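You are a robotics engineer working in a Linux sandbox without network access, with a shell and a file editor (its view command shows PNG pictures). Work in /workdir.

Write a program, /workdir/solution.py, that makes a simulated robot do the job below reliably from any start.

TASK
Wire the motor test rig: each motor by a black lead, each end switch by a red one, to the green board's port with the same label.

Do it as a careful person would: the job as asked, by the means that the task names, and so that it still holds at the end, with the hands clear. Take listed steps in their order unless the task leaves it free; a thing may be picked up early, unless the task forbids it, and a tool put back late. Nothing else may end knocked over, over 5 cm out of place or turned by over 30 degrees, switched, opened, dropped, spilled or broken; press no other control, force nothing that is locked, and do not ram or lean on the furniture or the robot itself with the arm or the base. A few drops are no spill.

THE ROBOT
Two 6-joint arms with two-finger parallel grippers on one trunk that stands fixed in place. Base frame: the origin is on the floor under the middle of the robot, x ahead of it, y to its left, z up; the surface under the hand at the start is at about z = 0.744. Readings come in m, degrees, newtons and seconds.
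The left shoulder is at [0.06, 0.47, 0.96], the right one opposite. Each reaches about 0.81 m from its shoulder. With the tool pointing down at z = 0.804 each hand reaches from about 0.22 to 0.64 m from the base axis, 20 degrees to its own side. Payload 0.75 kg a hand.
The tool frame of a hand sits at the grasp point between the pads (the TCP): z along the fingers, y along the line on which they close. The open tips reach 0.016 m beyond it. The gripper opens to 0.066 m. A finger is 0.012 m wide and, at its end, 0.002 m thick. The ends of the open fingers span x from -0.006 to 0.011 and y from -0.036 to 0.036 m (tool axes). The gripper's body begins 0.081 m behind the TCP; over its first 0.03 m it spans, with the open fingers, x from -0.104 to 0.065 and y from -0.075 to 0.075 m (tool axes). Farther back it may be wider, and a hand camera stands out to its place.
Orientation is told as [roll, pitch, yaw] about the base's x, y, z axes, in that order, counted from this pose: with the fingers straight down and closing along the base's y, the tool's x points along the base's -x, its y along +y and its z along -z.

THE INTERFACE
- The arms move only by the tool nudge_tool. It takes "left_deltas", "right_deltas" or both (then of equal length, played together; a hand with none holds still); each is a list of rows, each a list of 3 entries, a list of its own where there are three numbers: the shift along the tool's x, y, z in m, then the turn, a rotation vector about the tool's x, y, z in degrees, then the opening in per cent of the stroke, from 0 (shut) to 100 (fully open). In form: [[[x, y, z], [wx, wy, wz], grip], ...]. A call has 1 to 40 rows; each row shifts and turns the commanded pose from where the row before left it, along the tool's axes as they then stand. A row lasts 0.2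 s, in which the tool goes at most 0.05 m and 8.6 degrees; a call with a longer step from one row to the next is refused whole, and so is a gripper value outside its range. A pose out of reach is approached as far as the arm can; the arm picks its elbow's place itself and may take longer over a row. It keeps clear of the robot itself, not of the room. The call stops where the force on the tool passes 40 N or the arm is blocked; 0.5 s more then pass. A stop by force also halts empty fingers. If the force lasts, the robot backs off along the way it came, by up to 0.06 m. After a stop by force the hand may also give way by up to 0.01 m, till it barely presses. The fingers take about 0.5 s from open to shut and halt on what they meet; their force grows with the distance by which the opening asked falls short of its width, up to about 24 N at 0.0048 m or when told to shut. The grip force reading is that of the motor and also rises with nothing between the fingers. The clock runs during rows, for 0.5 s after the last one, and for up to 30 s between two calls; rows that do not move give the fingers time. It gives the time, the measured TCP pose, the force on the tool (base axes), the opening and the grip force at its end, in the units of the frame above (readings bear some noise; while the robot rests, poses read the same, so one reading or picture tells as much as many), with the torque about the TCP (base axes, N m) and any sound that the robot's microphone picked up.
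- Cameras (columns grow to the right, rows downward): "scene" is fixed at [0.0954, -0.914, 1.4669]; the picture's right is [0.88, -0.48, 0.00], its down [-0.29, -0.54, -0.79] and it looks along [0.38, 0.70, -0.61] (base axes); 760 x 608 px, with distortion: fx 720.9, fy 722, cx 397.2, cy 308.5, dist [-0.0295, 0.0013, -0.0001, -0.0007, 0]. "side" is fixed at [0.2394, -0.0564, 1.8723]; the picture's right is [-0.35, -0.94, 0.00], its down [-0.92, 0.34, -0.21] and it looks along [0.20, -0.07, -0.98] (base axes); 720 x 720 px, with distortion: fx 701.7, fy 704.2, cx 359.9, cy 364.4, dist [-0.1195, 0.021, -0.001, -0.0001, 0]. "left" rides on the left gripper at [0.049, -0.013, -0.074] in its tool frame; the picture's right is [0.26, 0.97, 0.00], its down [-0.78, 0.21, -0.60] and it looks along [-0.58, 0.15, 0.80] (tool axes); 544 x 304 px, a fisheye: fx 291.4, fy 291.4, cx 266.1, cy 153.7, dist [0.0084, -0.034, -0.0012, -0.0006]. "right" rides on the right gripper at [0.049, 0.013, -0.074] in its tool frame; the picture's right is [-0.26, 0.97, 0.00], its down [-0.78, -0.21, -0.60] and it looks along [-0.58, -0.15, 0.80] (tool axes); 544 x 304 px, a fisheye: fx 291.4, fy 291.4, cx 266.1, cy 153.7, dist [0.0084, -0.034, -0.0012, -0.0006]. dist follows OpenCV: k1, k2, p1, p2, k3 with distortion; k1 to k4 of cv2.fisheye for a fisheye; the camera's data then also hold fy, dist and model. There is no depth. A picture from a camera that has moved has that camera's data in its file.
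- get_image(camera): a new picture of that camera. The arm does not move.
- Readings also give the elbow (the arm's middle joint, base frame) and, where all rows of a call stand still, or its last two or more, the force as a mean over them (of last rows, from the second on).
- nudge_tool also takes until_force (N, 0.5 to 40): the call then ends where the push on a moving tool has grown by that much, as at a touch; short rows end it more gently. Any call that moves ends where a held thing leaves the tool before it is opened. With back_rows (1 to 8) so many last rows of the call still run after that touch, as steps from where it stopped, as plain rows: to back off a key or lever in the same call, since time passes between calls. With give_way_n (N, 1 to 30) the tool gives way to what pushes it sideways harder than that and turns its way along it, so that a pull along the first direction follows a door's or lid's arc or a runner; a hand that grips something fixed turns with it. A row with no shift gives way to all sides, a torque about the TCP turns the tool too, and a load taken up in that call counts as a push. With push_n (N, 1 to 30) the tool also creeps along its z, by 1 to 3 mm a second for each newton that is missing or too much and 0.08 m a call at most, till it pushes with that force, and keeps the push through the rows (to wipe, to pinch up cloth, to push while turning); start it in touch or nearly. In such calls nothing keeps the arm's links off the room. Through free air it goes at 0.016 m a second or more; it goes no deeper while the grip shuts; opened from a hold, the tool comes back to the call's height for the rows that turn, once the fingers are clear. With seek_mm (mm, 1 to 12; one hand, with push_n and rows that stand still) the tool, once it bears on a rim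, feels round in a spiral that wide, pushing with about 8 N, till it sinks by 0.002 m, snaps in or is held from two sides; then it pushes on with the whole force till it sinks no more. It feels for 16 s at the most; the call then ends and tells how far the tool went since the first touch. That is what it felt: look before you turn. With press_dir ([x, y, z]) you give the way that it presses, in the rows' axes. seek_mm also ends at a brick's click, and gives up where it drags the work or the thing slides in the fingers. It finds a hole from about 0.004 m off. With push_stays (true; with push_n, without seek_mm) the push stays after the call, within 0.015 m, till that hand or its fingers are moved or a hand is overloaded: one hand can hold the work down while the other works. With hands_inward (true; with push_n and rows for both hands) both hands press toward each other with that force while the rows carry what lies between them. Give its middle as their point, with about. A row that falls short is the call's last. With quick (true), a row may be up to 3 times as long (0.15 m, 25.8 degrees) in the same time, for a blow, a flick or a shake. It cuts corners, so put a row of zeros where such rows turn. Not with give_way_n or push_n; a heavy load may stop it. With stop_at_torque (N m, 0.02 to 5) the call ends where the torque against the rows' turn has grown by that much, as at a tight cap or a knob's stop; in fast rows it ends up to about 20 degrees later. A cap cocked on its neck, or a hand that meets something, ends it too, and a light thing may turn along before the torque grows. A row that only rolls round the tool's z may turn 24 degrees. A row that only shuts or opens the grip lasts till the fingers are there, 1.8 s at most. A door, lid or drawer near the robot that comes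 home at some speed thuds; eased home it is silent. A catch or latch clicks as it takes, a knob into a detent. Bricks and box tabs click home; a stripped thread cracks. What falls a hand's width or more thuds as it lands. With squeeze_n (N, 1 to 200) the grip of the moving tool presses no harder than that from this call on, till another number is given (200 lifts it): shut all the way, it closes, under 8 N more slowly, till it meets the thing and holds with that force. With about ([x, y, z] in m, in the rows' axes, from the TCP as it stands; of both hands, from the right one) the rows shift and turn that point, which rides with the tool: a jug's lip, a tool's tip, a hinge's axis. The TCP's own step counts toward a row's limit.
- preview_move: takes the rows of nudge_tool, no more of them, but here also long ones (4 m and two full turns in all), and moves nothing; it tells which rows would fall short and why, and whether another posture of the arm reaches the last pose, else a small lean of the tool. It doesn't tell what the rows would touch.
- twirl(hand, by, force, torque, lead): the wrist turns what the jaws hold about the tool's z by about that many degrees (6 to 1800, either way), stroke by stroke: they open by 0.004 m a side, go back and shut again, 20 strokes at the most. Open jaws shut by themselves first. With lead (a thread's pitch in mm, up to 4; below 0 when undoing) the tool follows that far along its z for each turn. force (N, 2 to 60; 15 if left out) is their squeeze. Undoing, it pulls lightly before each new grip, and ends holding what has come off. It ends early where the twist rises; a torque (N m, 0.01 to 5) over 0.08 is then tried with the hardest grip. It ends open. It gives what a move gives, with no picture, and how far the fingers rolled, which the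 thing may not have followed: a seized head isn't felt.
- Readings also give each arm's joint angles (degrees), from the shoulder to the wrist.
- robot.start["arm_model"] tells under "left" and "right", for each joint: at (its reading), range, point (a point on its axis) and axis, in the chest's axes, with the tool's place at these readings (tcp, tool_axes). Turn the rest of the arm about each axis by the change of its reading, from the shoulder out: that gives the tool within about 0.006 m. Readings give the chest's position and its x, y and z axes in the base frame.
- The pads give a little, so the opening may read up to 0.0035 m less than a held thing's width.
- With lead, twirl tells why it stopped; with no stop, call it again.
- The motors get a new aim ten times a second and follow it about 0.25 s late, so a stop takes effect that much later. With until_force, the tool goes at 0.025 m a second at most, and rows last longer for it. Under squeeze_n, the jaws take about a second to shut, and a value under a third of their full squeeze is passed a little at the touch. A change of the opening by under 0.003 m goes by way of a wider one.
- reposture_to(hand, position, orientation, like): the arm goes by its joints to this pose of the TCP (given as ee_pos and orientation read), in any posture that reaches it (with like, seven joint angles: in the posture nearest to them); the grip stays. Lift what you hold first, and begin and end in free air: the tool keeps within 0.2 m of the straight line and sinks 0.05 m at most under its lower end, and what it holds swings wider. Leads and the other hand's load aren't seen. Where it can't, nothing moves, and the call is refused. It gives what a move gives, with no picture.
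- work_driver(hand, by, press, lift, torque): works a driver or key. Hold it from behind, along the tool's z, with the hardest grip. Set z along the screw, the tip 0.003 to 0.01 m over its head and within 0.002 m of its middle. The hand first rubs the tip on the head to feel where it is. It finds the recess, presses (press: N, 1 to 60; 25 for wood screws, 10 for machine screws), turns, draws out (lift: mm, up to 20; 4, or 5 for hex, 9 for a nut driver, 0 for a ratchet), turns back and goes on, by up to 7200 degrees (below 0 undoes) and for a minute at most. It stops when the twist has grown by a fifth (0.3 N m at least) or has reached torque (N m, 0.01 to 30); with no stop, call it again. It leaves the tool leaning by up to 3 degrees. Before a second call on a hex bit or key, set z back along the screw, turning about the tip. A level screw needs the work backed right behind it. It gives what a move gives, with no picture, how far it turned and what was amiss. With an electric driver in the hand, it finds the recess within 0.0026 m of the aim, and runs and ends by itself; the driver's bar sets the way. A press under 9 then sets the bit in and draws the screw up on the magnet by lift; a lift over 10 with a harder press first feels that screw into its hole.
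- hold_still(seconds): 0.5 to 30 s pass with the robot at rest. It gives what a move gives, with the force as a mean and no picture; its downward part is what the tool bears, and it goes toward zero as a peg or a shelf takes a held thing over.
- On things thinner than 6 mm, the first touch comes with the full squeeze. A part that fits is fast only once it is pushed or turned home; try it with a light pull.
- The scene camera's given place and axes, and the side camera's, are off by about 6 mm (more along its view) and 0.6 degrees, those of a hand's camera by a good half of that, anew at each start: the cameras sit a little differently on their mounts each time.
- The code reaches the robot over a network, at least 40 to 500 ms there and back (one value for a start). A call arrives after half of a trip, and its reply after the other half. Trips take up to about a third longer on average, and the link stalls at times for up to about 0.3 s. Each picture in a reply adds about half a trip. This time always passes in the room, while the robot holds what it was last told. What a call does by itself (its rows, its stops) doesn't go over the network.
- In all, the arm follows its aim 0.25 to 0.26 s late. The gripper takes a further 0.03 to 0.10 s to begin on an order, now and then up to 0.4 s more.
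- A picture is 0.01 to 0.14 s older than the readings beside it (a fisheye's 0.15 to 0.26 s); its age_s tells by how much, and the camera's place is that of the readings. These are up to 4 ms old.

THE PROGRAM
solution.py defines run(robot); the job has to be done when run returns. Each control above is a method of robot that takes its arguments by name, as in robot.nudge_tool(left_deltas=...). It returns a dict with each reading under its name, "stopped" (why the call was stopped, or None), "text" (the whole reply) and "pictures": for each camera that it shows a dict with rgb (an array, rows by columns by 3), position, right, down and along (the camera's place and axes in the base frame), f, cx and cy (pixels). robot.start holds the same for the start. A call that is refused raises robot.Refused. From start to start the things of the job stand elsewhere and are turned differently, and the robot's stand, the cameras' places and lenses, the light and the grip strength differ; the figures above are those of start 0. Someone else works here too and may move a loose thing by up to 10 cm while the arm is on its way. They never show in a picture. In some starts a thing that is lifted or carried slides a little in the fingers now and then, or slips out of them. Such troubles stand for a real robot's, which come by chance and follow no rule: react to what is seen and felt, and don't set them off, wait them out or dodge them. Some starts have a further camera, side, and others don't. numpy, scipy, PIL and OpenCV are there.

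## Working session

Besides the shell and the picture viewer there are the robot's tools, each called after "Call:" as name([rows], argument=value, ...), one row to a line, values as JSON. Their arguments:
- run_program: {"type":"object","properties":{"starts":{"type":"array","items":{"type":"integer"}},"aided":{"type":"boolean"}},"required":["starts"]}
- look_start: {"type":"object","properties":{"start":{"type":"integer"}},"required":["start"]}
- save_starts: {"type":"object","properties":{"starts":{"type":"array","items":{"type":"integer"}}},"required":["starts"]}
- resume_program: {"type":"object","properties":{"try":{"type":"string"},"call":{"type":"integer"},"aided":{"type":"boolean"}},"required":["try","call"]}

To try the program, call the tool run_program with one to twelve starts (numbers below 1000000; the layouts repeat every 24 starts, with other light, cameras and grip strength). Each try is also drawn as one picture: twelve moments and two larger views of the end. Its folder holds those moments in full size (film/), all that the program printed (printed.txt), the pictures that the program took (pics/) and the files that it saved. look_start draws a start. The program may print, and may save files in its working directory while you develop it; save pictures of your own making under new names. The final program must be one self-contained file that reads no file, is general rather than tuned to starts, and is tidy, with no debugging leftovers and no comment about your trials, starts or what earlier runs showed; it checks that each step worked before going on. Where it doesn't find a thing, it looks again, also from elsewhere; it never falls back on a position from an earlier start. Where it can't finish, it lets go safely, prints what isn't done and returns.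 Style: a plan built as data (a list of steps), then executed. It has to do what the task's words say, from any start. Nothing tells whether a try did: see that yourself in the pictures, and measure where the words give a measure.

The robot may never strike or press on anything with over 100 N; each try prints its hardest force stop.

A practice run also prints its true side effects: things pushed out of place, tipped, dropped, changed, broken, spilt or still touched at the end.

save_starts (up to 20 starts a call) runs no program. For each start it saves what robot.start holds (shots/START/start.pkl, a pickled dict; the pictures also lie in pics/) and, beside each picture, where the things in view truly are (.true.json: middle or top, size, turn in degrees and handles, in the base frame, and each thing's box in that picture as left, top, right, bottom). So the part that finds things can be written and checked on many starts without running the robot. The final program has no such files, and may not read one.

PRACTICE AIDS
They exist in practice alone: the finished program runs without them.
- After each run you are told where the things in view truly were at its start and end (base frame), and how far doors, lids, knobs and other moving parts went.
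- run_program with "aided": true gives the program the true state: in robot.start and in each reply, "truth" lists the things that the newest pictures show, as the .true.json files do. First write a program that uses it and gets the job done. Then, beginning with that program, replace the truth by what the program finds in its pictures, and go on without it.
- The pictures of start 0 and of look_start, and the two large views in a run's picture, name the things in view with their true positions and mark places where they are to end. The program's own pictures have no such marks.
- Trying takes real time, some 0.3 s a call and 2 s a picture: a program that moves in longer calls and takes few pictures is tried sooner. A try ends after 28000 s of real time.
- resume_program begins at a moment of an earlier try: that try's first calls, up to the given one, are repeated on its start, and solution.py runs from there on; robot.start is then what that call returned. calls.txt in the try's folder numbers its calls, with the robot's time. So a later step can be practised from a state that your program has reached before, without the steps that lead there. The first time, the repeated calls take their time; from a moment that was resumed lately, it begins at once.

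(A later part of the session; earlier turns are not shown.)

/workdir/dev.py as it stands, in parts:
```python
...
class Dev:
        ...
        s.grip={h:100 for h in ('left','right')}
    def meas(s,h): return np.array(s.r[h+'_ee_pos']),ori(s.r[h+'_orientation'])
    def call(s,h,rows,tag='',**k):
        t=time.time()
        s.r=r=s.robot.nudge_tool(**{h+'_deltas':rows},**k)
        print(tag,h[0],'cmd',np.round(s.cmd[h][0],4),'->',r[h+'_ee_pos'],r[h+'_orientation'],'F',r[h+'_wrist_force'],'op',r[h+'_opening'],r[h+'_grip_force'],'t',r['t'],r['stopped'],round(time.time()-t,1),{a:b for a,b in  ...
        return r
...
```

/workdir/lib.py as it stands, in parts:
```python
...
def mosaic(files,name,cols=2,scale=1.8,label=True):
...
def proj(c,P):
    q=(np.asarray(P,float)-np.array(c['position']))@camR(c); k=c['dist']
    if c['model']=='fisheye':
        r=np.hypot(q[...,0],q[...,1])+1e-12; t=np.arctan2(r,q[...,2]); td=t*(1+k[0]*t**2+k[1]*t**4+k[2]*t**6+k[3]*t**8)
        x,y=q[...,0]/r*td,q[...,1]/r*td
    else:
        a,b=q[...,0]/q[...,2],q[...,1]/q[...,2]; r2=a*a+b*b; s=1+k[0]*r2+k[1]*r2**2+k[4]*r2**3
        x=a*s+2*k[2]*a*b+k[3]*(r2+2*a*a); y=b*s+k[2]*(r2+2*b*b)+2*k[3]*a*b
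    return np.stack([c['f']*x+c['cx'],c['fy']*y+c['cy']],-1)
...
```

View /workdir/v/a.png

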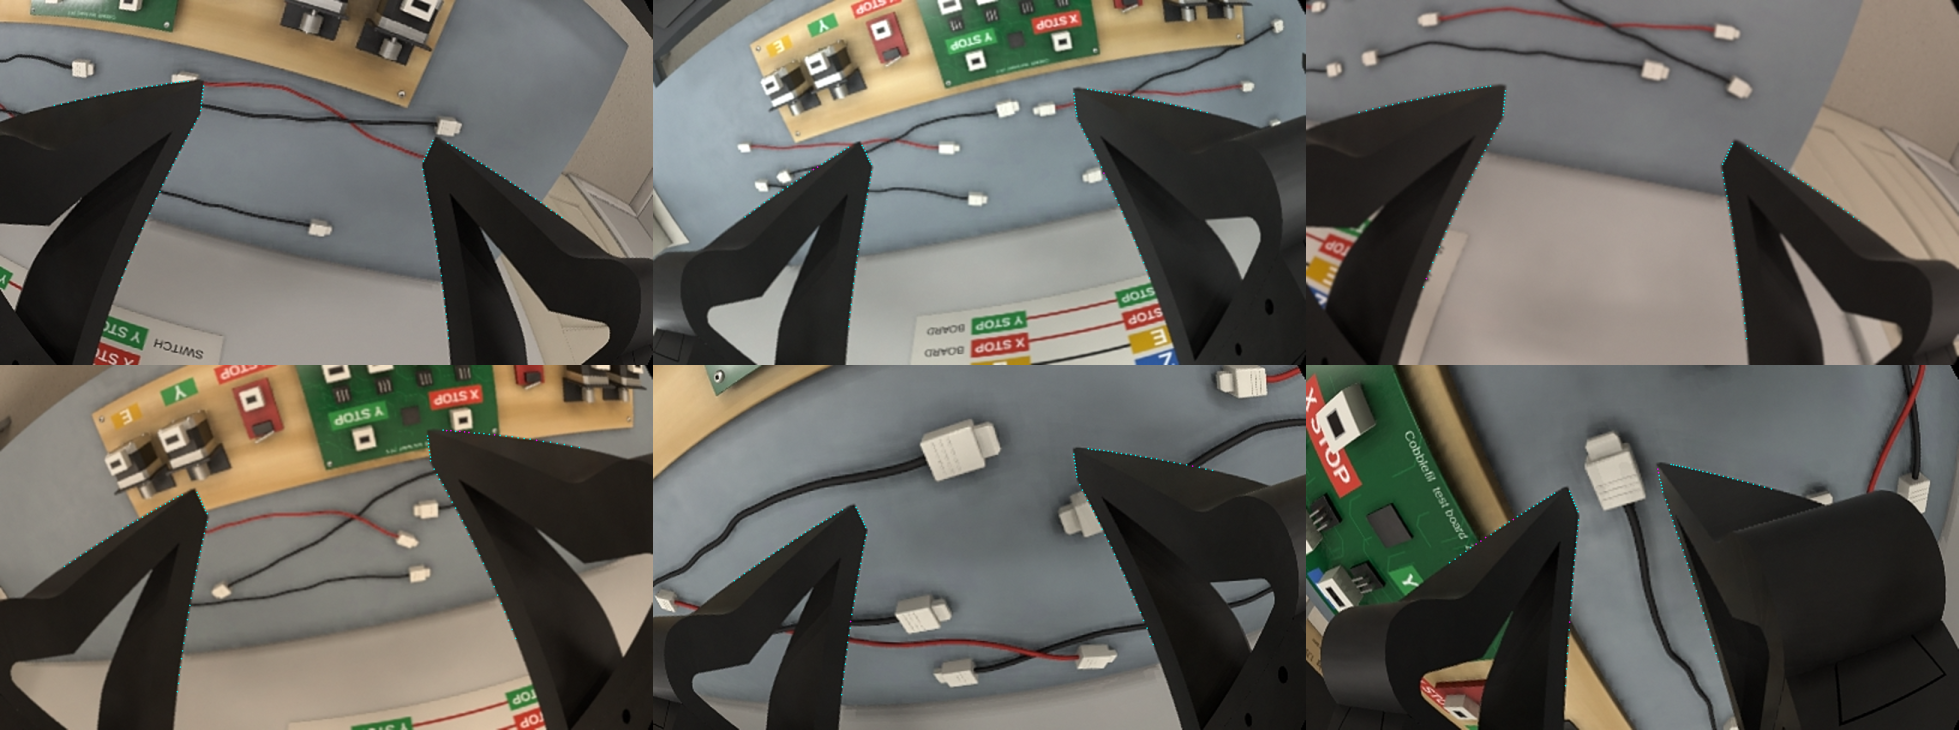

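```bash
cd /workdir
cat > core.py <<'E'
import numpy as np, cv2
from scipy.spatial.transform import Rotation

UP = np.array([0.0, 0.0, 1.0])
TABLE_Z = 0.74

def unit(v):
    v = np.asarray(v, float)
    return v / (np.linalg.norm(v, axis=-1, keepdims=True) + 1e-12)

def turn(vector):
    return Rotation.from_rotvec(vector).as_matrix()

def about(axis, degrees):
    return turn(np.eye(3)[axis] * np.radians(degrees))

def rotvec(R):
    return Rotation.from_matrix(R).as_rotvec()

def angle(a, b):
    return float(np.degrees(np.arccos(np.clip(unit(a) @ unit(b), -1, 1))))

class Pose:
    """A rigid frame: rotation R and origin p."""
    def __init__(self, R=np.eye(3), p=(0, 0, 0)):
        self.R, self.p = np.array(R, float), np.array(p, float)
    def __matmul__(self, other):
        return Pose(self.R @ other.R, self(other.p))
    def __call__(self, points):
        return np.asarray(points) @ self.R.T + self.p
    @property
    def inv(self):
        return Pose(self.R.T, -self.p @ self.R)
    def shifted(self, shift):
        return Pose(self.R, self.p + shift)
    def turned(self, R, centre):
        return Pose(R @ self.R, R @ (self.p - centre) + centre)

DOWN = np.diag([-1.0, 1.0, -1.0])
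def tool(yaw=0.0, lean=0.0):
    """Tool axes; lean > 0 lowers the hand camera's side."""
    return about(2, yaw) @ about(1, -lean) @ DOWN

# ---------------------------------------------------------------- pictures
class View:
    def __init__(self, picture):
        self.rgb = picture["rgb"]
        self.img = cv2.GaussianBlur(self.rgb.astype(np.float32), (0, 0), 0.7)
        u, _, v = np.linalg.svd(np.column_stack([picture["right"], picture["down"], picture["along"]]))
        self.pose = Pose(u @ v, picture["position"])
        self.f = np.array([picture["f"], picture.get("fy", picture["f"])])
        self.c = np.array([picture["cx"], picture["cy"]])
        self.k = np.r_[picture.get("dist", []), np.zeros(5)]
        self.fisheye = picture.get("model") == "fisheye"
        self.size = np.array(self.rgb.shape[1::-1])
        self.blocked = np.zeros(self.rgb.shape[:2], np.float32)

    def project(self, points):
        q, k = (np.asarray(points) - self.pose.p) @ self.pose.R, self.k
        r = np.hypot(q[..., 0], q[..., 1]) + 1e-12
        t = np.arctan2(r, q[..., 2])
        if self.fisheye:
            s = np.minimum(t, 1.15) ** 2
            xy = q[..., :2] * (t * (1 + s * (k[0] + s * (k[1] + s * (k[2] + s * k[3])))) / r)[..., None]
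        else:
            xy = q[..., :2] * (np.tan(np.minimum(t, 1.0)) / r)[..., None]
            a, b = xy[..., 0], xy[..., 1]
            s = a * a + b * b
            xy = xy * (1 + s * (k[0] + s * (k[1] + s * k[4])))[..., None] + np.stack(
                [2 * k[2] * a * b + k[3] * (s + 2 * a * a), k[2] * (s + 2 * b * b) + 2 * k[3] * a * b], -1)
        return xy * self.f + self.c

    def rays(self, uv):
        xy, k = (np.asarray(uv, float) - self.c) / self.f, self.k
        seen = np.linalg.norm(xy, axis=-1) + 1e-12
        t = seen
        for _ in range(10):
            s = t * t
            t = seen / (1 + s * (k[0] + s * (k[1] + (s * (k[2] + s * k[3]) if self.fisheye else 0))))
        t = t if self.fisheye else np.arctan(t)
        return np.concatenate([xy * (np.sin(t) / seen)[..., None], np.cos(t)[..., None]], -1) @ self.pose.R.T

    def on_plane(self, uv, z):
        d = self.rays(uv)
        return self.pose.p + d * ((z - self.pose.p[2]) / np.minimum(d[..., 2], -1e-3))[..., None]

    def sample(self, uv, image=None):
        image = self.img if image is None else image
        m = np.asarray(uv, np.float32)
        out = cv2.remap(image, m.reshape(m.shape[0], -1, 2), None, cv2.INTER_LINEAR, borderMode=cv2.BORDER_REPLICATE)
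        return out.reshape(m.shape[:-1] + image.shape[2:])

    def shows(self, uv, margin=3):
        inside = np.all((uv > margin) & (uv < self.size - 1 - margin), -1)
        if self.fisheye:
            inside &= np.linalg.norm((uv - self.c) / self.f, axis=-1) < 1.02
        return inside & (self.sample(uv, self.blocked) < 0.01)


def find_edges(view, points, tangents, outward, colours, reach):
    """Seeks each model edge across its direction; gives pixel, normal, offset, shown and found."""
    u = view.project(points)
    t = view.project(points + 1e-4 * tangents) - u
    n = unit(np.stack([-t[:, 1], t[:, 0]], 1))
    n *= np.where(np.sum(n * (view.project(points + 1e-4 * outward) - u), 1) < 0, -1, 1)[:, None]
    s = np.arange(-reach - 1.5, reach + 1.51, 0.5)
    profile = view.sample(u[:, None] + s[None, :, None] * n[:, None])
    step, s = profile[:, :-2] - profile[:, 2:], s[1:-1]
    g = np.where(colours.any(1)[:, None], np.einsum("nsc,nc->ns", step, colours), np.linalg.norm(step, axis=2))
    peak = (g[:, 1:-1] >= g[:, :-2]) & (g[:, 1:-1] > g[:, 2:]) & (g[:, 1:-1] > 4)
    score = np.where(peak, np.maximum(g[:, 1:-1], 0) ** 0.4 * np.exp(-0.5 * (s[1:-1] / reach) ** 2), 0)
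    i, j = np.arange(len(u)), score.argmax(1) + 1
    a, b, c = g[i, j - 1], g[i, j], g[i, j + 1]
    offset = s[j] + 0.25 * (a - c) / np.minimum(a - 2 * b + c, -1e-6)
    shown = view.shows(u)
    found = shown & peak.any(1)
    return u, n, np.where(found, offset, 0), shown, found


class Fit:
    """A model's pose fitted to the edges of a picture, with a prior about the first guess."""
    def __init__(self, view, model, pose, spread, reaches, centre=None, axes=np.eye(3)):
        centre = pose.p if centre is None else centre
        both = np.kron(np.eye(2), axes)
        prior = both @ np.diag(1 / np.r_[spread[:3], np.radians(spread[3:])] ** 2) @ both.T
        moved = np.zeros(6)
        for reach in reaches:
            E = model(pose.inv(view.pose.p))
            P = pose(E[:, :3])
            u, n, offset, shown, found = find_edges(view, P, E[:, 3:6] @ pose.R.T, E[:, 6:9] @ pose.R.T, E[:, 9:12], reach)
            G = np.stack([np.sum((view.project(P + 1e-5 * e) - u) * n, 1) / 1e-5 for e in np.eye(3)], 1)
            J = np.hstack([G, np.cross(P - centre, G)])
            step = np.zeros(6)
            for scale in reach * np.array([1, 0.7, 0.5, 0.4, 0.4]):
                w = found / (1 + ((offset - J @ step) / scale) ** 2) ** 2 / max(reach / 2, 1) ** 2
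                H = J.T @ (J * w[:, None]) + prior
                step = np.linalg.solve(H, J.T @ (w * offset) - prior @ moved)
            pose = pose.turned(turn(step[3:]), centre).shifted(step[:3])
            centre, moved = centre + step[:3], moved + step
        self.pose, self.moved, self.u, self.shown, self.edges = pose, moved, u, shown, E
        self.good = found & (np.abs(offset - J @ step) < 0.8)
        self.count = int(self.good.sum())
        self.share = self.count / max(shown.sum(), 1)
        self.doubt = np.sqrt(np.diag(np.linalg.inv(H)))
        self.strain = float(moved @ prior @ moved)


def edge(a, b, outward, colour, count, inset=0.05):
    a, b = np.asarray(a, float), np.asarray(b, float)
    s = inset + (1 - 2 * inset) * (np.arange(count) + 0.5) / count
    return np.hstack([a + s[:, None] * (b - a), np.tile(np.r_[unit(b - a), outward, colour], (count, 1))])

# ---------------------------------------------------------------- the rig
COLOURS = dict(wood=(190, 150, 90), board=(35, 90, 45), white=(215, 210, 195), red=(180, 50, 40), green=(60, 145, 65),
               blue=(55, 90, 155), yellow=(200, 150, 40), table=(115, 125, 130), dark=(40, 40, 40), grey=(120, 120, 115))
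PLANK_Z, BOARD_Z = 0.009, 0.0168
BOARD_PORTS = [(-0.030, y, 0.0276) for y in (0.06, 0.02, -0.02, -0.06)] + [(0.0411, y, 0.0276) for y in (0.05, -0.05)]
PART_PORTS = [(-0.0191, y, 0.0618) for y in (0.285, 0.215, -0.215, -0.285)] + [(-0.025, y, 0.0258) for y in (0.142, -0.142)]
PORTS = np.array(BOARD_PORTS + PART_PORTS)
WIDE = np.array([1, 1, 1, 1, 0, 0] * 2, bool)
LABELS = np.array([(-0.053, y, BOARD_Z, 0.018, 0.030) for _, y, _ in BOARD_PORTS[:4]]
                  + [(0.0192, y, BOARD_Z, 0.018, 0.056) for _, y, _ in BOARD_PORTS[4:]]
                  + [(-0.057, y, PLANK_Z, 0.018, 0.04 if abs(y) > 0.2 else 0.06) for _, y, _ in PART_PORTS])
LABEL_COLOURS = "red green blue yellow red green red blue green yellow green red".split()
# Boxes standing on the table: middle x, middle y, top z, size x, size y.
SOLIDS = np.array([(0, 0, PLANK_Z, 0.159, 0.659), (0, 0, BOARD_Z, 0.135, 0.19)]
                  + [(*p, 0.019, 0.022 if wide else 0.019) for p, wide in zip(PORTS, WIDE)]
                  + [(-0.007, y, 0.025, 0.015, 0.015) for _, y, _ in BOARD_PORTS[:4]]
                  + [box for _, y, _ in PART_PORTS[:4] for box in ((-0.009, y, 0.051, 0.044, 0.043), (0.014, y, 0.056, 0.004, 0.05), (0.027, y, 0.038, 0.024, 0.015))]
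                  + [(0.009, y, 0.019, 0.02, 0.022) for _, y, _ in PART_PORTS[4:]])

def outline(x, y, z, a, b, inside, outside, counts):
    colour = unit(np.subtract(COLOURS[inside], COLOURS[outside]))
    corners = [np.array([x + i * a / 2, y + j * b / 2, z]) for i, j in ((1, 1), (-1, 1), (-1, -1), (1, -1))]
    return np.vstack([edge(corners[i], corners[(i + 1) % 4], out, colour, counts[i % 2])
                      for i, out in enumerate(((0, 1, 0), (-1, 0, 0), (0, -1, 0), (1, 0, 0)))])

def rig_edges():
    parts = [outline(0, 0, PLANK_Z, 0.1588, 0.6586, "wood", "table", (16, 70)), outline(0, 0, BOARD_Z, 0.135, 0.1898, "board", "wood", (16, 24))]
    for i, (port, wide) in enumerate(zip(PORTS, WIDE)):
        parts.append(outline(*port, 0.019, 0.022 if wide else 0.019, "white", "grey", (5, 6)))
        parts.append(outline(*port, 0.0065, 0.0137 if wide else 0.0096, "dark", "white", (2, 4)))
        parts.append(outline(*LABELS[i], LABEL_COLOURS[i], "board" if i < 6 else "wood", (4, 8)))
    parts += [outline(-0.013, y, 0.011, 0.055, 0.038, "red", "wood", (10, 5)) for _, y, _ in PART_PORTS[4:]]
    return np.vstack(parts)

RIG_EDGES = rig_edges()

def unhidden(points, eye, solids=SOLIDS):
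    half = np.column_stack([solids[:, 3:] / 2 - 5e-4, solids[:, 2] - 5e-4])
    middle = np.column_stack([solids[:, :2], np.zeros(len(solids))])
    d = (eye - points)[:, None] + 1e-12
    a, b = (middle - half - points[:, None]) / d, (middle + half - points[:, None]) / d
    return ~(np.maximum(a, b).min(-1) > np.maximum(np.minimum(a, b).max(-1), 0)).any(1)

def rig_model(eye):
    return RIG_EDGES[unhidden(RIG_EDGES[:, :3], eye)]

# ---------------------------------------------------------------- plugs
THICK, BODY, NOSE = 0.011, 0.0197, 0.0073
WARM = unit([1.0, 0.6, 0.25])

class PlugShape:
    """Origin at the shoulder, x through the thickness, y across the width, z along the nose."""
    def __init__(self, width, nose_width):
        self.width = width
        half = np.array([THICK, width, BODY]) / 2
        signs = np.array([(a, b, c) for a in (-1, 1) for b in (-1, 1) for c in (-1, 1)])
        self.half, self.middle = half, np.array([0, 0, -BODY / 2])
        self.body = np.vstack([signs * (half - 0.0003 * (1 - e)) for e in np.eye(3)]) + self.middle
        self.nose = np.vstack([np.column_stack([signs[::2, :2] * (np.array([0.005, nose_width]) / 2 - inset), np.full(4, z)])
                               for inset, z in ((0, 0), (0, NOSE - 0.0015), (0.001, NOSE))])

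    def __call__(self, eye):
        ahead = unit(-eye)
        side = unit(np.cross(ahead, [0.3, 0.5, 0.8]))
        basis = np.column_stack([side, np.cross(ahead, side)]) * np.linalg.norm(eye)
        flat = lambda P: (P - eye) @ basis / ((P - eye) @ ahead)[..., None]
        parts = [V[cv2.convexHull((1000 * flat(V)).astype(np.float32), returnPoints=False)[:, 0]] for V in (self.body, self.nose)]
        out = []
        for own, other in (parts, parts[::-1]):
            rim = flat(other)
            normal = unit((np.roll(rim, -1, 0) - rim)[:, ::-1] * [1, -1])
            normal *= np.sign(np.sum(normal * (rim - rim.mean(0)), 1))[:, None]
            lengths = np.linalg.norm(flat(own) - flat(np.roll(own, -1, 0)), axis=1)
            for a, b, length in zip(own, np.roll(own, -1, 0), lengths):
                if length > 0.0013:
                    outward = unit(np.cross(b - a, a - eye))
                    E = edge(a, b, outward * np.sign(outward @ (a - own.mean(0))), WARM, int(length / 0.0012), 0.03)
                    out.append(E[np.sum((flat(E[:, :3])[:, None] - rim) * normal, 2).max(1) > 0.0005])
        facing = np.sign(eye - self.middle) * (np.abs(eye - self.middle) - self.half > 0.14 * np.linalg.norm(eye))
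        for i, j, k in ((0, 1, 2), (0, 2, 1), (1, 2, 0)):
            if facing[i] and facing[j]:
                along = np.eye(3)[k] * self.half[k]
                corner = self.middle + (self.half - 0.0001) * facing * (1 - np.eye(3)[k])
                out.append(edge(corner - along, corner + along, np.eye(3)[i], np.zeros(3), int(self.half[k] / 0.0007), 0.08))
        return np.vstack(out)

SHAPES = {True: PlugShape(0.017, 0.012), False: PlugShape(0.013, 0.0082)}

def lying(heading):
    """Axes of a plug that lies flat with its nose along the heading (radians)."""
    nose = np.array([np.cos(heading), np.sin(heading), 0])
    return np.column_stack([UP, np.cross(nose, UP), nose])

# ---------------------------------------------------------------- arms
SHOULDERS = {"left": np.array([0.06, 0.47, 0.96]), "right": np.array([0.06, -0.47, 0.96])}
UPPER, FORE, HAND = 0.3059, 0.3, 0.2
FLANGE = np.array([[0, 0, 1.0], [0, 1, 0], [-1, 0, 0]])
PINCH = np.array([0.004, 0.0, 0.016])
STROKE = 0.066

def joints_of(side, pose):
    w = pose.p - HAND * pose.R[:, 2] - SHOULDERS[side]
    d, azimuth = np.linalg.norm(w), np.degrees(np.arctan2(w[1], w[0]))
    rise = np.degrees(np.arcsin(w[2] / d))
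    upper = rise + np.degrees(np.arccos(np.clip((UPPER ** 2 + d * d - FORE ** 2) / (2 * UPPER * d), -1, 1)))
    fore = rise - np.degrees(np.arccos(np.clip((FORE ** 2 + d * d - UPPER ** 2) / (2 * FORE * d), -1, 1)))
    M = (about(2, azimuth) @ about(1, -fore)).T @ pose.R @ FLANGE.T
    wrist = np.degrees([np.arctan2(M[1, 0], -M[2, 0]), np.arccos(np.clip(M[0, 0], -1, 1)), np.arctan2(M[0, 1], M[0, 2])])
    return np.r_[azimuth, -upper, upper - fore, wrist]

def pose_of(side, q):
    A = about(2, q[0]) @ about(1, q[1])
    B = A @ about(1, q[2])
    R = B @ about(0, q[3]) @ about(1, q[4]) @ about(0, q[5]) @ FLANGE
    return Pose(R, SHOULDERS[side] + UPPER * A[:, 0] + FORE * B[:, 0] + HAND * R[:, 2])

def finger_edges(opening):
    y, dark = opening / 2, -unit([1, 1, 1])
    one = np.vstack([edge((-0.0006, y, 0.016), (-0.0188, y + 0.005, -0.034), (0, -1, 0), dark, 25, 0.02),
                     edge((-0.0006, y, 0.016), (0.0089, y, 0.016), (0, -1, 0), dark, 8),
                     edge((0.0089, y + 0.0033, 0.016), (0.0169, y + 0.0204, -0.024), (0.7, 0.7, 0), dark, 25, 0.02)])
    return np.vstack([one, one * ([1, -1, 1] * 3 + [1, 1, 1])])

FINGER_PARTS = [np.array(part) / 1000 for part in (
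    [(-0.6, 0, 16), (8.9, 0, 16), (8.9, 3.3, 16), (-0.6, 3.3, 16), (-24, 6.5, -48), (22, 6.5, -48), (22, 30, -48), (-24, 30, -48)],
    [(x, y, z) for x, z in ((22, -40), (29, -46), (30, -56), (10, -62)) for y in (5, 33)],
    [(x, y, z) for x in (-30, 20) for y in (7, 45) for z in (-55, -62)])]

class Arm:
    SLACK = np.array([0.3, 0.42, 0.5, 0.2, 0.12, 0.2])

    def __init__(self, robot, side):
        self.robot, self.side = robot, side
        self.note(robot.start)
        self.aim, self.grip = self.read, 100.0
        s = 1 if side == "right" else -1
        u, _, v = np.linalg.svd(np.array([[-0.2553 * s, -0.777, -0.5755], [0.9669, -0.205 * s, -0.152 * s], [0, -0.595, 0.8036]]))
        self.told_mount = self.mount = Pose(u @ v, (0.049, 0.013 * s, -0.074))

    def note(self, reply):
        self.reply = reply
        R = Rotation.from_euler("xyz", reply[self.side + "_orientation"], degrees=True).as_matrix() @ DOWN
        self.read = Pose(R, reply[self.side + "_ee_pos"])
        self.opening, self.force = reply[self.side + "_opening"], np.array(reply[self.side + "_wrist_force"])

    def look(self):
        """A picture whose camera is placed in the tool frame."""
        view = View(self.robot.get_image(camera=self.side)["pictures"][self.side])
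        self.read = view.tool = view.pose @ self.told_mount.inv
        view.pose = self.mount
        view.fingers = np.zeros(view.blocked.shape, np.uint8)
        for s in (1, -1):
            for part in FINGER_PARTS:
                P = (part + [0, self.opening / 2, 0]) * [1, s, 1]
                P = np.vstack([P + k * (P[:, None] - P).reshape(-1, 1, 3)[:0].sum(0) for k in (0,)] + [(P[:, None] * k + P * (1 - k)).reshape(-1, 3) for k in (0.25, 0.5)])
                cv2.fillConvexPoly(view.fingers, cv2.convexHull(np.round(view.project(P)).astype(np.int32)), 1)
        return view

    def calibrate(self, view):
        edges = finger_edges(self.opening)
        fit = Fit(view, lambda eye: edges, Pose(), [0.003] * 3 + [0.25] * 3, (20, 20, 14, 10, 8, 5, 3, 2, 2), view.pose.p)
        if fit.share > 0.75:
            self.mount = view.pose = fit.pose.inv @ view.pose
        return fit

    def send(self, rows, **options):
        for i in range(0, len(rows), 40):
            self.note(self.robot.nudge_tool(**{self.side + "_deltas": rows[i:i + 40]}, **options))
            if self.reply["stopped"]:
                self.aim = self.read
                return False
        return True

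    def between(self, a, b, count):
        """Poses from a to b along a straight line, the wrist rolling within its range."""
        shares = np.arange(1, count + 1) / count
        poses = [Pose(a.R @ turn(s * rotvec(a.R.T @ b.R)), a.p + s * (b.p - a.p)) for s in shares]
        first, last = joints_of(self.side, a)[5], joints_of(self.side, b)[5]
        if abs(last - first) > 60:
            swing = unit(np.cross(a.R[:, 2], b.R[:, 2])) * np.radians(angle(a.R[:, 2], b.R[:, 2]))
            for i, s in enumerate(shares):
                pose = Pose(turn(s * swing) @ a.R, poses[i].p)
                poses[i] = Pose(pose.R @ about(2, first + s * (last - first) - joints_of(self.side, pose)[5]), pose.p)
        return poses

    def rows(self, goals, step=0.04, sweep=8.0):
        rows = []
        for goal in goals:
            count = max(1, int(np.ceil(np.linalg.norm(goal.p - self.aim.p) / step)))
            while True:
                poses = [self.aim] + self.between(self.aim, goal, count)
                steps = [a.inv @ b for a, b in zip(poses, poses[1:])]
                widest = max(np.degrees(np.linalg.norm(rotvec(s.R))) for s in steps)
                if widest <= sweep or count > 120:
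                    break
                count = max(count + 1, int(count * widest / sweep))
            rows += [[s.p.tolist(), np.degrees(rotvec(s.R)).tolist(), self.grip] for s in steps]
            self.aim = goal
        return rows

    def still(self, count):
        return [[[0, 0, 0], [0, 0, 0], self.grip]] * count

    def go(self, *goals, step=0.04, sweep=8.0, rest=0, gap=None, **options):
        if gap is not None:
            self.grip = float(np.clip(100 * gap / STROKE, 0, 100))
        return self.send(self.rows(goals, step, sweep) + self.still(rest), **options)
E
cat > dbg.py <<'E'
import numpy as np, cv2, pickle, time, os
from core import *
np.set_printoptions(precision=1,suppress=True,linewidth=200)
N=[0]
def draw(view,fits,name=None,s=2):
    im=cv2.resize(view.rgb,None,fx=s,fy=s,interpolation=cv2.INTER_CUBIC)
    for f in fits:
        for u,g,sh in zip(f.u,f.good,f.shown):
            if sh: cv2.circle(im,tuple(int(v) for v in np.round((u+.5)*s-.5)),1,(0,255,255) if g else (255,0,255),-1)
    if name:
        N[0]+=1; cv2.imwrite(f'd{N[0]:03d}_{name}.jpg',im[...,::-1])
    return im
class Spy:
    def __init__(s,robot,quiet=False): s.robot=robot; s.start=robot.start; s.Refused=robot.Refused; s.n=0; s.truth=None; s.quiet=quiet
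    def __getattr__(s,name):
        def f(**k):
            t=time.time(); r=getattr(s.robot,name)(**k); s.n+=1; s.truth=r.get('truth') or s.truth
            if name=='nudge_tool' and not s.quiet:
                h='left' if 'left_deltas' in k else 'right'
                ex={a:b for a,b in r.items() if not a.startswith(('left','right','chest')) and a not in('stopped','text','t','truth','pictures')}
                print(f' #{s.n}',h[0],len(k[h+'_deltas']),{a:b for a,b in k.items() if 'deltas' not in a} or '',r[h+'_ee_pos'],r[h+'_orientation'],'F',r[h+'_wrist_force'],'op',r[h+'_opening'],r[h+'_grip_force'],'t',r['t'],r['stopped'] or '',ex or '')
            return r
        return f
    def plugs(s,near=None,rad=0.06):
        for t in s.truth or []:
            if 'plug' in t['name'] and (near is None or np.linalg.norm(np.array(t['centre'])-near)<rad): print('   TRUE',t['name'],t['centre'],t['yaw'],t['tilt'])
def desc(P):
    n=P.R[:,2]; return f'shoulder {P.p*1000} beta {np.degrees(np.arctan2(n[0],n[2])):.1f} skew {np.degrees(np.arcsin(n[1])):.1f} roll {np.degrees(np.arcsin(P.R[1,0])):.1f}'
E
sed -i 's/P = np.vstack(\[P + k \* (P\[:, None\] - P).reshape(-1, 1, 3)\[:0\].sum(0) for k in (0,)\] + \[/P = np.vstack([/' core.py
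cat > solution.py <<'E'
import sys; sys.path.insert(0,'/workdir')
from dbg import *
def servo(a,goal,n=4,log=False):
    qt=joints_of(a.side,goal)
    for i in range(n):
        q=joints_of(a.side,a.read); e=qt-q
        if np.linalg.norm(goal.p-a.read.p)<0.0007: break
        qc=np.where(np.abs(e)>0.05,qt+a.SLACK*np.sign(e),q)
        a.go(pose_of(a.side,qc),rest=1)
        q2=joints_of(a.side,a.read)
        with np.printoptions(precision=2): print('    e',e,'cmd-q',qc-q2,'left',qt-q2,'mm',(goal.p-a.read.p)*1000)
def run(robot):
    r=Spy(robot); a=Arm(r,'right'); b=Arm(r,'left')
    b.go(Pose(tool(),[0.3,0.4,1.05]))
    a.go(Pose(tool(),[0.42,-0.19,0.9])); v=a.look(); f=a.calibrate(v); print(f.share,a.mount.p*1000)
    for g in ([0.3,-0.2,0.85],[0.302,-0.2,0.85],[0.302,-0.198,0.85],[0.302,-0.198,0.84],[0.33,-0.1,0.85],[0.328,-0.101,0.85]):
        servo(a,Pose(tool(0,20),g))
    alpha=33
    a.go(Pose(tool(-87,0),[0.45,-0.19,0.86]),gap=0.04)
    a.go(Pose(tool(-87,-alpha),[0.451,-0.2,0.785]),rest=1)
    v=a.look(); 
    guess=v.tool.inv@Pose(lying(np.radians(93)),[0.451,-0.185,0.7455])
    f=Fit(v,SHAPES[True],guess,[0.008]*3+[5]*3,(20,20,14,10,8,5,3,2,2)); draw(v,[f],'pre'); P=v.tool@f.pose; print(f.share,P.p*1000,P.R[:,0]*100)
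    R=tool(np.degrees(np.arctan2(P.R[1,2],P.R[0,2]))-180,-alpha)
    tip=P([-0.0015,0,-0.0095])
    goal=Pose(R,tip-R@PINCH)
    servo(a,goal.shifted(0.012*UP),2)
    servo(a,goal,3)
    v=a.look(); f=Fit(v,SHAPES[True],v.tool.inv@P,[0.004]*3+[5]*3,(14,10,8,5,3,2,2)); draw(v,[f],'down'); print(f.share,desc(f.pose))
    a.go(gap=0,rest=6,squeeze_n=200)
    v=a.look(); f=Fit(v,SHAPES[True],f.pose,[0.004]*3+[5]*3,(14,10,8,5,3,2,2)); draw(v,[f],'shut'); print(f.share,desc(f.pose))
    a.go(a.aim.shifted(0.06*UP),rest=1)
    v=a.look(); f=Fit(v,SHAPES[True],f.pose,[0.004]*3+[5]*3,(14,10,8,5,3,2,2)); draw(v,[f],'up'); print(f.share,desc(f.pose)); r.plugs(a.read.p)
    cv2.imwrite('mask.png',np.where(v.fingers[...,None]>0,v.rgb//2+100,v.rgb)[...,::-1])
    r.get_image(camera='scene')
    a.go(Pose(tool(0,20),[0.43,-0.18,0.82]),rest=1)
    v=a.look(); f=Fit(v,SHAPES[True],f.pose,[0.004]*3+[5]*3,(14,10,8,5,3,2,2)); draw(v,[f],'turned'); print(f.share,desc(f.pose)); r.plugs(a.read.p)
    r.get_image(camera='scene')
E
```

```text
(no output)
```

Call:
run_program(starts=[0], aided=true)

```text
start 0: the program ran to its end; ended at 47 s after 40 calls; force stops 0; side effects: motor lead1 a is still touched; picture: runs/005_start0/film.png
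truly, at the start (base frame, m): motor lead middle [0.453, 0.029, 0.744]; motor plug middle [0.409, 0.202, 0.746], turned 13.0 degrees; motor plug middle [0.492, -0.145, 0.745], turned 10.0 degrees; motor lead middle [0.462, -0.369, 0.743]; motor plug middle [0.451, -0.191, 0.745], turned 3.0 degrees; motor plug middle [0.473, -0.547, 0.745], turned 3.0 degrees; motor lead middle [0.59, -0.06, 0.743]; motor plug middle [0.584, 0.118, 0.745], turned 2.0 degrees; motor plug middle [0.597, -0.239, 0.745], turned 2.0 degrees; motor lead middle [0.541, -0.415, 0.744]; motor plug middle [0.535, -0.236, 0.746], turned 2.0 degrees; motor plug middle [0.542, -0.593, 0.745], turned 1.0 degrees; switch lead middle [0.441, 0.094, 0.743]; switch plug middle [0.45, 0.256, 0.745], turned -1.0 degrees; switch plug middle [0.441, -0.068, 0.745], turned 3.0 degrees; switch lead middle [0.548, -0.298, 0.743]
truly, at the end (base frame, m): motor lead middle [0.453, 0.029, 0.744]; motor plug middle [0.409, 0.202, 0.746], turned 13.0 degrees; motor plug middle [0.492, -0.145, 0.745], turned 10.0 degrees; motor lead middle [0.487, -0.308, 0.787]; motor plug middle [0.431, -0.181, 0.799], turned 89.0 degrees; motor plug middle [0.473, -0.474, 0.746], turned -11.0 degrees; motor lead middle [0.59, -0.06, 0.743]; motor plug middle [0.584, 0.118, 0.745], turned 2.0 degrees; motor plug middle [0.597, -0.239, 0.745], turned 2.0 degrees; motor lead middle [0.541, -0.415, 0.744]; motor plug middle [0.535, -0.236, 0.746], turned 2.0 degrees; motor plug middle [0.542, -0.593, 0.745], turned 1.0 degrees; switch lead middle [0.441, 0.094, 0.743]; switch plug middle [0.45, 0.256, 0.745], turned -1.0 degrees; switch plug middle [0.441, -0.068, 0.745], turned 3.0 degrees; switch lead middle [0.548, -0.298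, 0.743]
6] left [ 0.13 -0.46  0.    0.02  0.03  0.26] mm [-0.5  1.3  3.6]
 #23 r 2  [0.3282, -0.1026, 0.8467] [-0.6, -19.7, 0.3] F [0.9, -0.1, -1.0] op 0.066 0.1 t 27.6  
    e [ 0.13 -0.46  0.    0.02  0.03  0.26] cmd-q [ 0.43 -0.85  0.03 -0.13 -0.19  0.56] left [ 0.13 -0.43  0.04 -0.11 -0.16  0.36] mm [-0.2  1.6  3.3]
 #24 r 12  [0.4472, -0.1886, 0.8603] [-0.3, 0.0, -86.5] F [-2.3, -1.6, 0.7] op 0.0398 0.0 t 30.7  
 #25 r 6  [0.4519, -0.1951, 0.79] [0.5, 33.3, -86.3] F [0.3, 1.6, 0.7] op 0.0398 0.1 t 32.6  
1.0 [ 454.4 -184.2  748.2] [ 0.  -3.3 99.9]
 #27 r 2  [0.4569, -0.2043, 0.7708] [-0.3, 33.4, -87.0] F [-1.9, -1.0, 1.4] op 0.0398 0.1 t 34.0  
    e [-1.21  2.67 -0.23  1.05 -0.93 -2.6 ] cmd-q [-0.22  0.18  0.12  0.12 -0.79 -0.32] left [ 0.08 -0.24  0.62 -0.08 -0.67 -0.12] mm [-1.38 -1.41 -1.14]
 #28 r 2  [0.4548, -0.2054, 0.7689] [-0.4, 33.2, -87.0] F [2.1, -0.3, -1.6] op 0.0398 0.0 t 35.1  
    e [ 0.08 -0.24  0.62 -0.08 -0.67 -0.12] cmd-q [ 0.35 -0.64  0.64 -0.34 -0.51 -0.06] left [ 0.05 -0.22  0.14 -0.14 -0.39  0.14] mm [ 0.72 -0.31  0.76]
 #29 r 2  [0.4589, -0.2035, 0.7592] [0.3, 33.5, -86.9] F [-0.9, 0.3, 1.0] op 0.0398 0.1 t 36.1  
    e [ 0.05  1.48 -0.07  1.14 -1.33 -1.58] cmd-q [ 0.33  0.19  0.18 -0.25 -0.35 -0.04] left [ 0.03 -0.23  0.68 -0.45 -0.23  0.16] mm [-3.38 -2.21 -1.54]
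 #30 r 2  [0.4573, -0.2043, 0.758] [0.1, 33.4, -87.0] F [3.9, 1.5, -0.1] op 0.0404 0.7 t 37.2  
    e [ 0.03 -0.23  0.68 -0.45 -0.23  0.16] cmd-q [ 0.01 -0.65  0.88 -0.69 -0.26  0.47] left [ 0.04 -0.23  0.38 -0.49 -0.14  0.27] mm [-1.78 -1.41 -0.34]
 #31 r 2  [0.4571, -0.2043, 0.758] [0.1, 33.3, -87.1] F [3.1, 1.8, -0.7] op 0.0404 1.0 t 38.3  
    e [ 0.04 -0.23  0.38 -0.49 -0.14  0.27] cmd-q [-0.05 -0.58  0.8  -0.61 -0.13  0.29] left [-0.02 -0.16  0.3  -0.41 -0.01  0.09] mm [-1.58 -1.41 -0.34]
0.9696969696969697 shoulder [11.1 -1.7 19.9] beta 62.1 skew 0.2 roll -1.9
 #33 r 6 {'squeeze_n': 200} [0.4568, -0.2052, 0.7582] [-0.1, 33.1, -87.4] F [2.8, 1.6, 0.5] op 0.0158 23.8 t 40.7  
0.9076923076923077 shoulder [12.2 -0.3 18.7] beta 60.5 skew 0.1 roll 1.1
 #35 r 3  [0.4548, -0.2065, 0.8123] [-0.9, 32.8, -87.6] F [3.0, 1.7, -1.1] op 0.0158 24.1 t 42.3  
0.875 shoulder [11.8 -0.7 20.1] beta 60.7 skew 0.9 roll 4.1
   TRUE motor plug [0.451, -0.193, 0.8] 3.0 90
 #38 r 14  [0.4309, -0.1815, 0.8147] [-0.4, -19.0, -0.5] F [1.5, 3.1, -0.7] op 0.0158 24.5 t 46.3  
0.5846153846153846 shoulder [11.9 -0.3 18.7] beta 62.0 skew 1.6 roll 2.9
   TRUE motor plug [0.431, -0.181, 0.799] 89.0 39
```

```bash
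cd /workdir; R=runs/005_start0; grep -v "^ #" $R/printed.txt | head -20; python3 -c "
from lib import *
R='$R'
fs=sorted(glob.glob(R+'/d0*.jpg'))
ims=[cv2.imread(f)[100:500,250:850,::-1] for f in fs]+[cv2.imread(R+'/mask.png')[...,::-1]]+[cv2.resize(cv2.imread(f)[180:600,200:660,::-1],(600,550)) for f in sorted(glob.glob(R+'/pics/*scene.png'))[1:]]
mosaic(ims,'a',3,1)"
```

```text
0.9741379310344828 [ 47.3  14.2 -74.2]
    e [ 19.74 -14.93  37.55 -27.84 -30.56  40.79] cmd-q [ 0.43 -0.43  0.36 -0.38 -0.18  0.7 ] left [ 0.13 -0.01 -0.14 -0.18 -0.06  0.5 ] mm [0.3 1.5 0.8]
    e [ 0.13 -0.01 -0.14 -0.18 -0.06  0.5 ] cmd-q [ 0.24  0.   -0.35  0.24 -0.34 -0.25] left [-0.06 -0.01  0.15  0.44 -0.22 -0.45] mm [-1.  -0.2 -0.9]
    e [-0.06 -0.01  0.15  0.44 -0.22 -0.45] cmd-q [-0.37 -0.03  0.36  0.82  0.01 -0.71] left [-0.07 -0.04 -0.14  0.62  0.13 -0.51] mm [-0.4  0.4  0.4]
    e [-0.37  0.12 -0.38  0.7   0.1  -0.88] cmd-q [-0.23  0.47 -0.36  0.27 -0.1  -0.42] left [ 0.07  0.05  0.14  0.07 -0.22 -0.22] mm [-0.9  0.2 -0.9]
    e [ 0.07  0.05  0.14  0.07 -0.22 -0.22] cmd-q [ 0.35 -0.02  0.65  0.14 -0.39 -0.15] left [ 0.05  0.03  0.15 -0.06 -0.27  0.05] mm [-0.5  0.2 -0.7]
    e [ 0.05  0.03  0.15 -0.06 -0.27  0.05] cmd-q [-0.01  0.05  0.21  0.33 -0.14 -0.15] left [ 0.04  0.08 -0.29  0.53 -0.02 -0.35] mm [-0.2  2.   0.4]
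    e [ 0.04  0.08 -0.29  0.53 -0.02 -0.35] cmd-q [ 0.01  0.49 -0.51  0.5  -0.04 -0.56] left [ 0.05  0.07 -0.01  0.3  -0.06 -0.36] mm [-0.8  0.5 -0.6]
    e [ 0.24  0.32 -0.38  0.35  0.11 -0.26] cmd-q [ 0.31  0.49 -0.56  0.36  0.1  -0.41] left [ 0.01  0.07 -0.06  0.16 -0.02 -0.21] mm [-0.2  0.4 -0.3]
    e [ 0.01  1.52  0.44 -1.05 -1.73  1.32] cmd-q [ 0.05  0.76  0.17 -0.25  0.03  0.4 ] left [ 0.06  0.34 -0.33 -0.05  0.15  0.2 ] mm [ 0.6  1.1 -0.7]
    e [ 0.06  0.34 -0.33 -0.05  0.15  0.2 ] cmd-q [ 0.33  0.49 -0.46 -0.07 -0.12  0.25] left [ 0.03  0.07  0.04  0.13 -0.24  0.05] mm [-0.5  0.6 -0.7]
    e [ 0.03  0.07  0.04  0.13 -0.24  0.05] cmd-q [-0.04  0.49 -0.02  0.5  -0.27 -0.27] left [-0.01  0.07  0.02  0.3  -0.15 -0.23] mm [-0.6  0.3 -0.7]
    e [-0.01  0.07  0.02  0.3  -0.15 -0.23] cmd-q [ 0.01  0.47  0.03  0.49 -0.27 -0.41] left [-0.01  0.05  0.05  0.29 -0.15 -0.21] mm [-0.7  0.2 -0.7]
    e [  3.96  13.19 -24.02   5.3   10.97  -3.45] cmd-q [ 0.29 -0.05 -0.17  0.22 -0.06 -0.26] left [-0.01 -0.47  0.33  0.02 -0.18 -0.06] mm [-0.4 -0.4  2.2]
    e [-0.01 -0.47  0.33  0.02 -0.18 -0.06] cmd-q [-0.   -0.94  0.82 -0.08 -0.37  0.06] left [-0.01 -0.52  0.32 -0.06 -0.25  0.26] mm [-0.1 -0.1  2.7]
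    e [-0.01 -0.52  0.32 -0.06 -0.25  0.26] cmd-q [-0.04 -0.89  0.6   0.25 -0.32  0.12] left [-0.04 -0.47  0.1   0.45 -0.2  -0.08] mm [-0.5  1.   2.9]
    e [-0.04 -0.47  0.1   0.45 -0.2  -0.08] cmd-q [ 0.02 -0.94  0.59 -0.1  -0.47  0.04] left [-0.02 -0.52  0.09 -0.3  -0.35  0.24] mm [1.3 1.3 4. ]
    e [ 0.16 -0.8   0.57 -0.39 -0.47  0.53] cmd-q [ 0.44 -0.93  0.49  0.07 -0.33 -0.1 ] left [ 0.14 -0.51 -0.01  0.27 -0.21 -0.3 ] mm [-0.9  2.5  3.9]
    e [ 0.14 -0.51 -0.01  0.27 -0.21 -0.3 ] cmd-q [ 0.42 -0.92  0.03  0.23 -0.52 -0.34] left [ 0.12 -0.5   0.02  0.03 -0.4  -0.14] mm [-0.1  2.7  3.9]
    e [ 0.12 -0.5   0.02  0.03 -0.4  -0.14] cmd-q [ 0.43 -0.88 -0.01 -0.01 -0.09  0.06] left [ 0.13 -0.46  0.    0.02  0.03  0.26] mm [-0.5  1.3  3.6]
```

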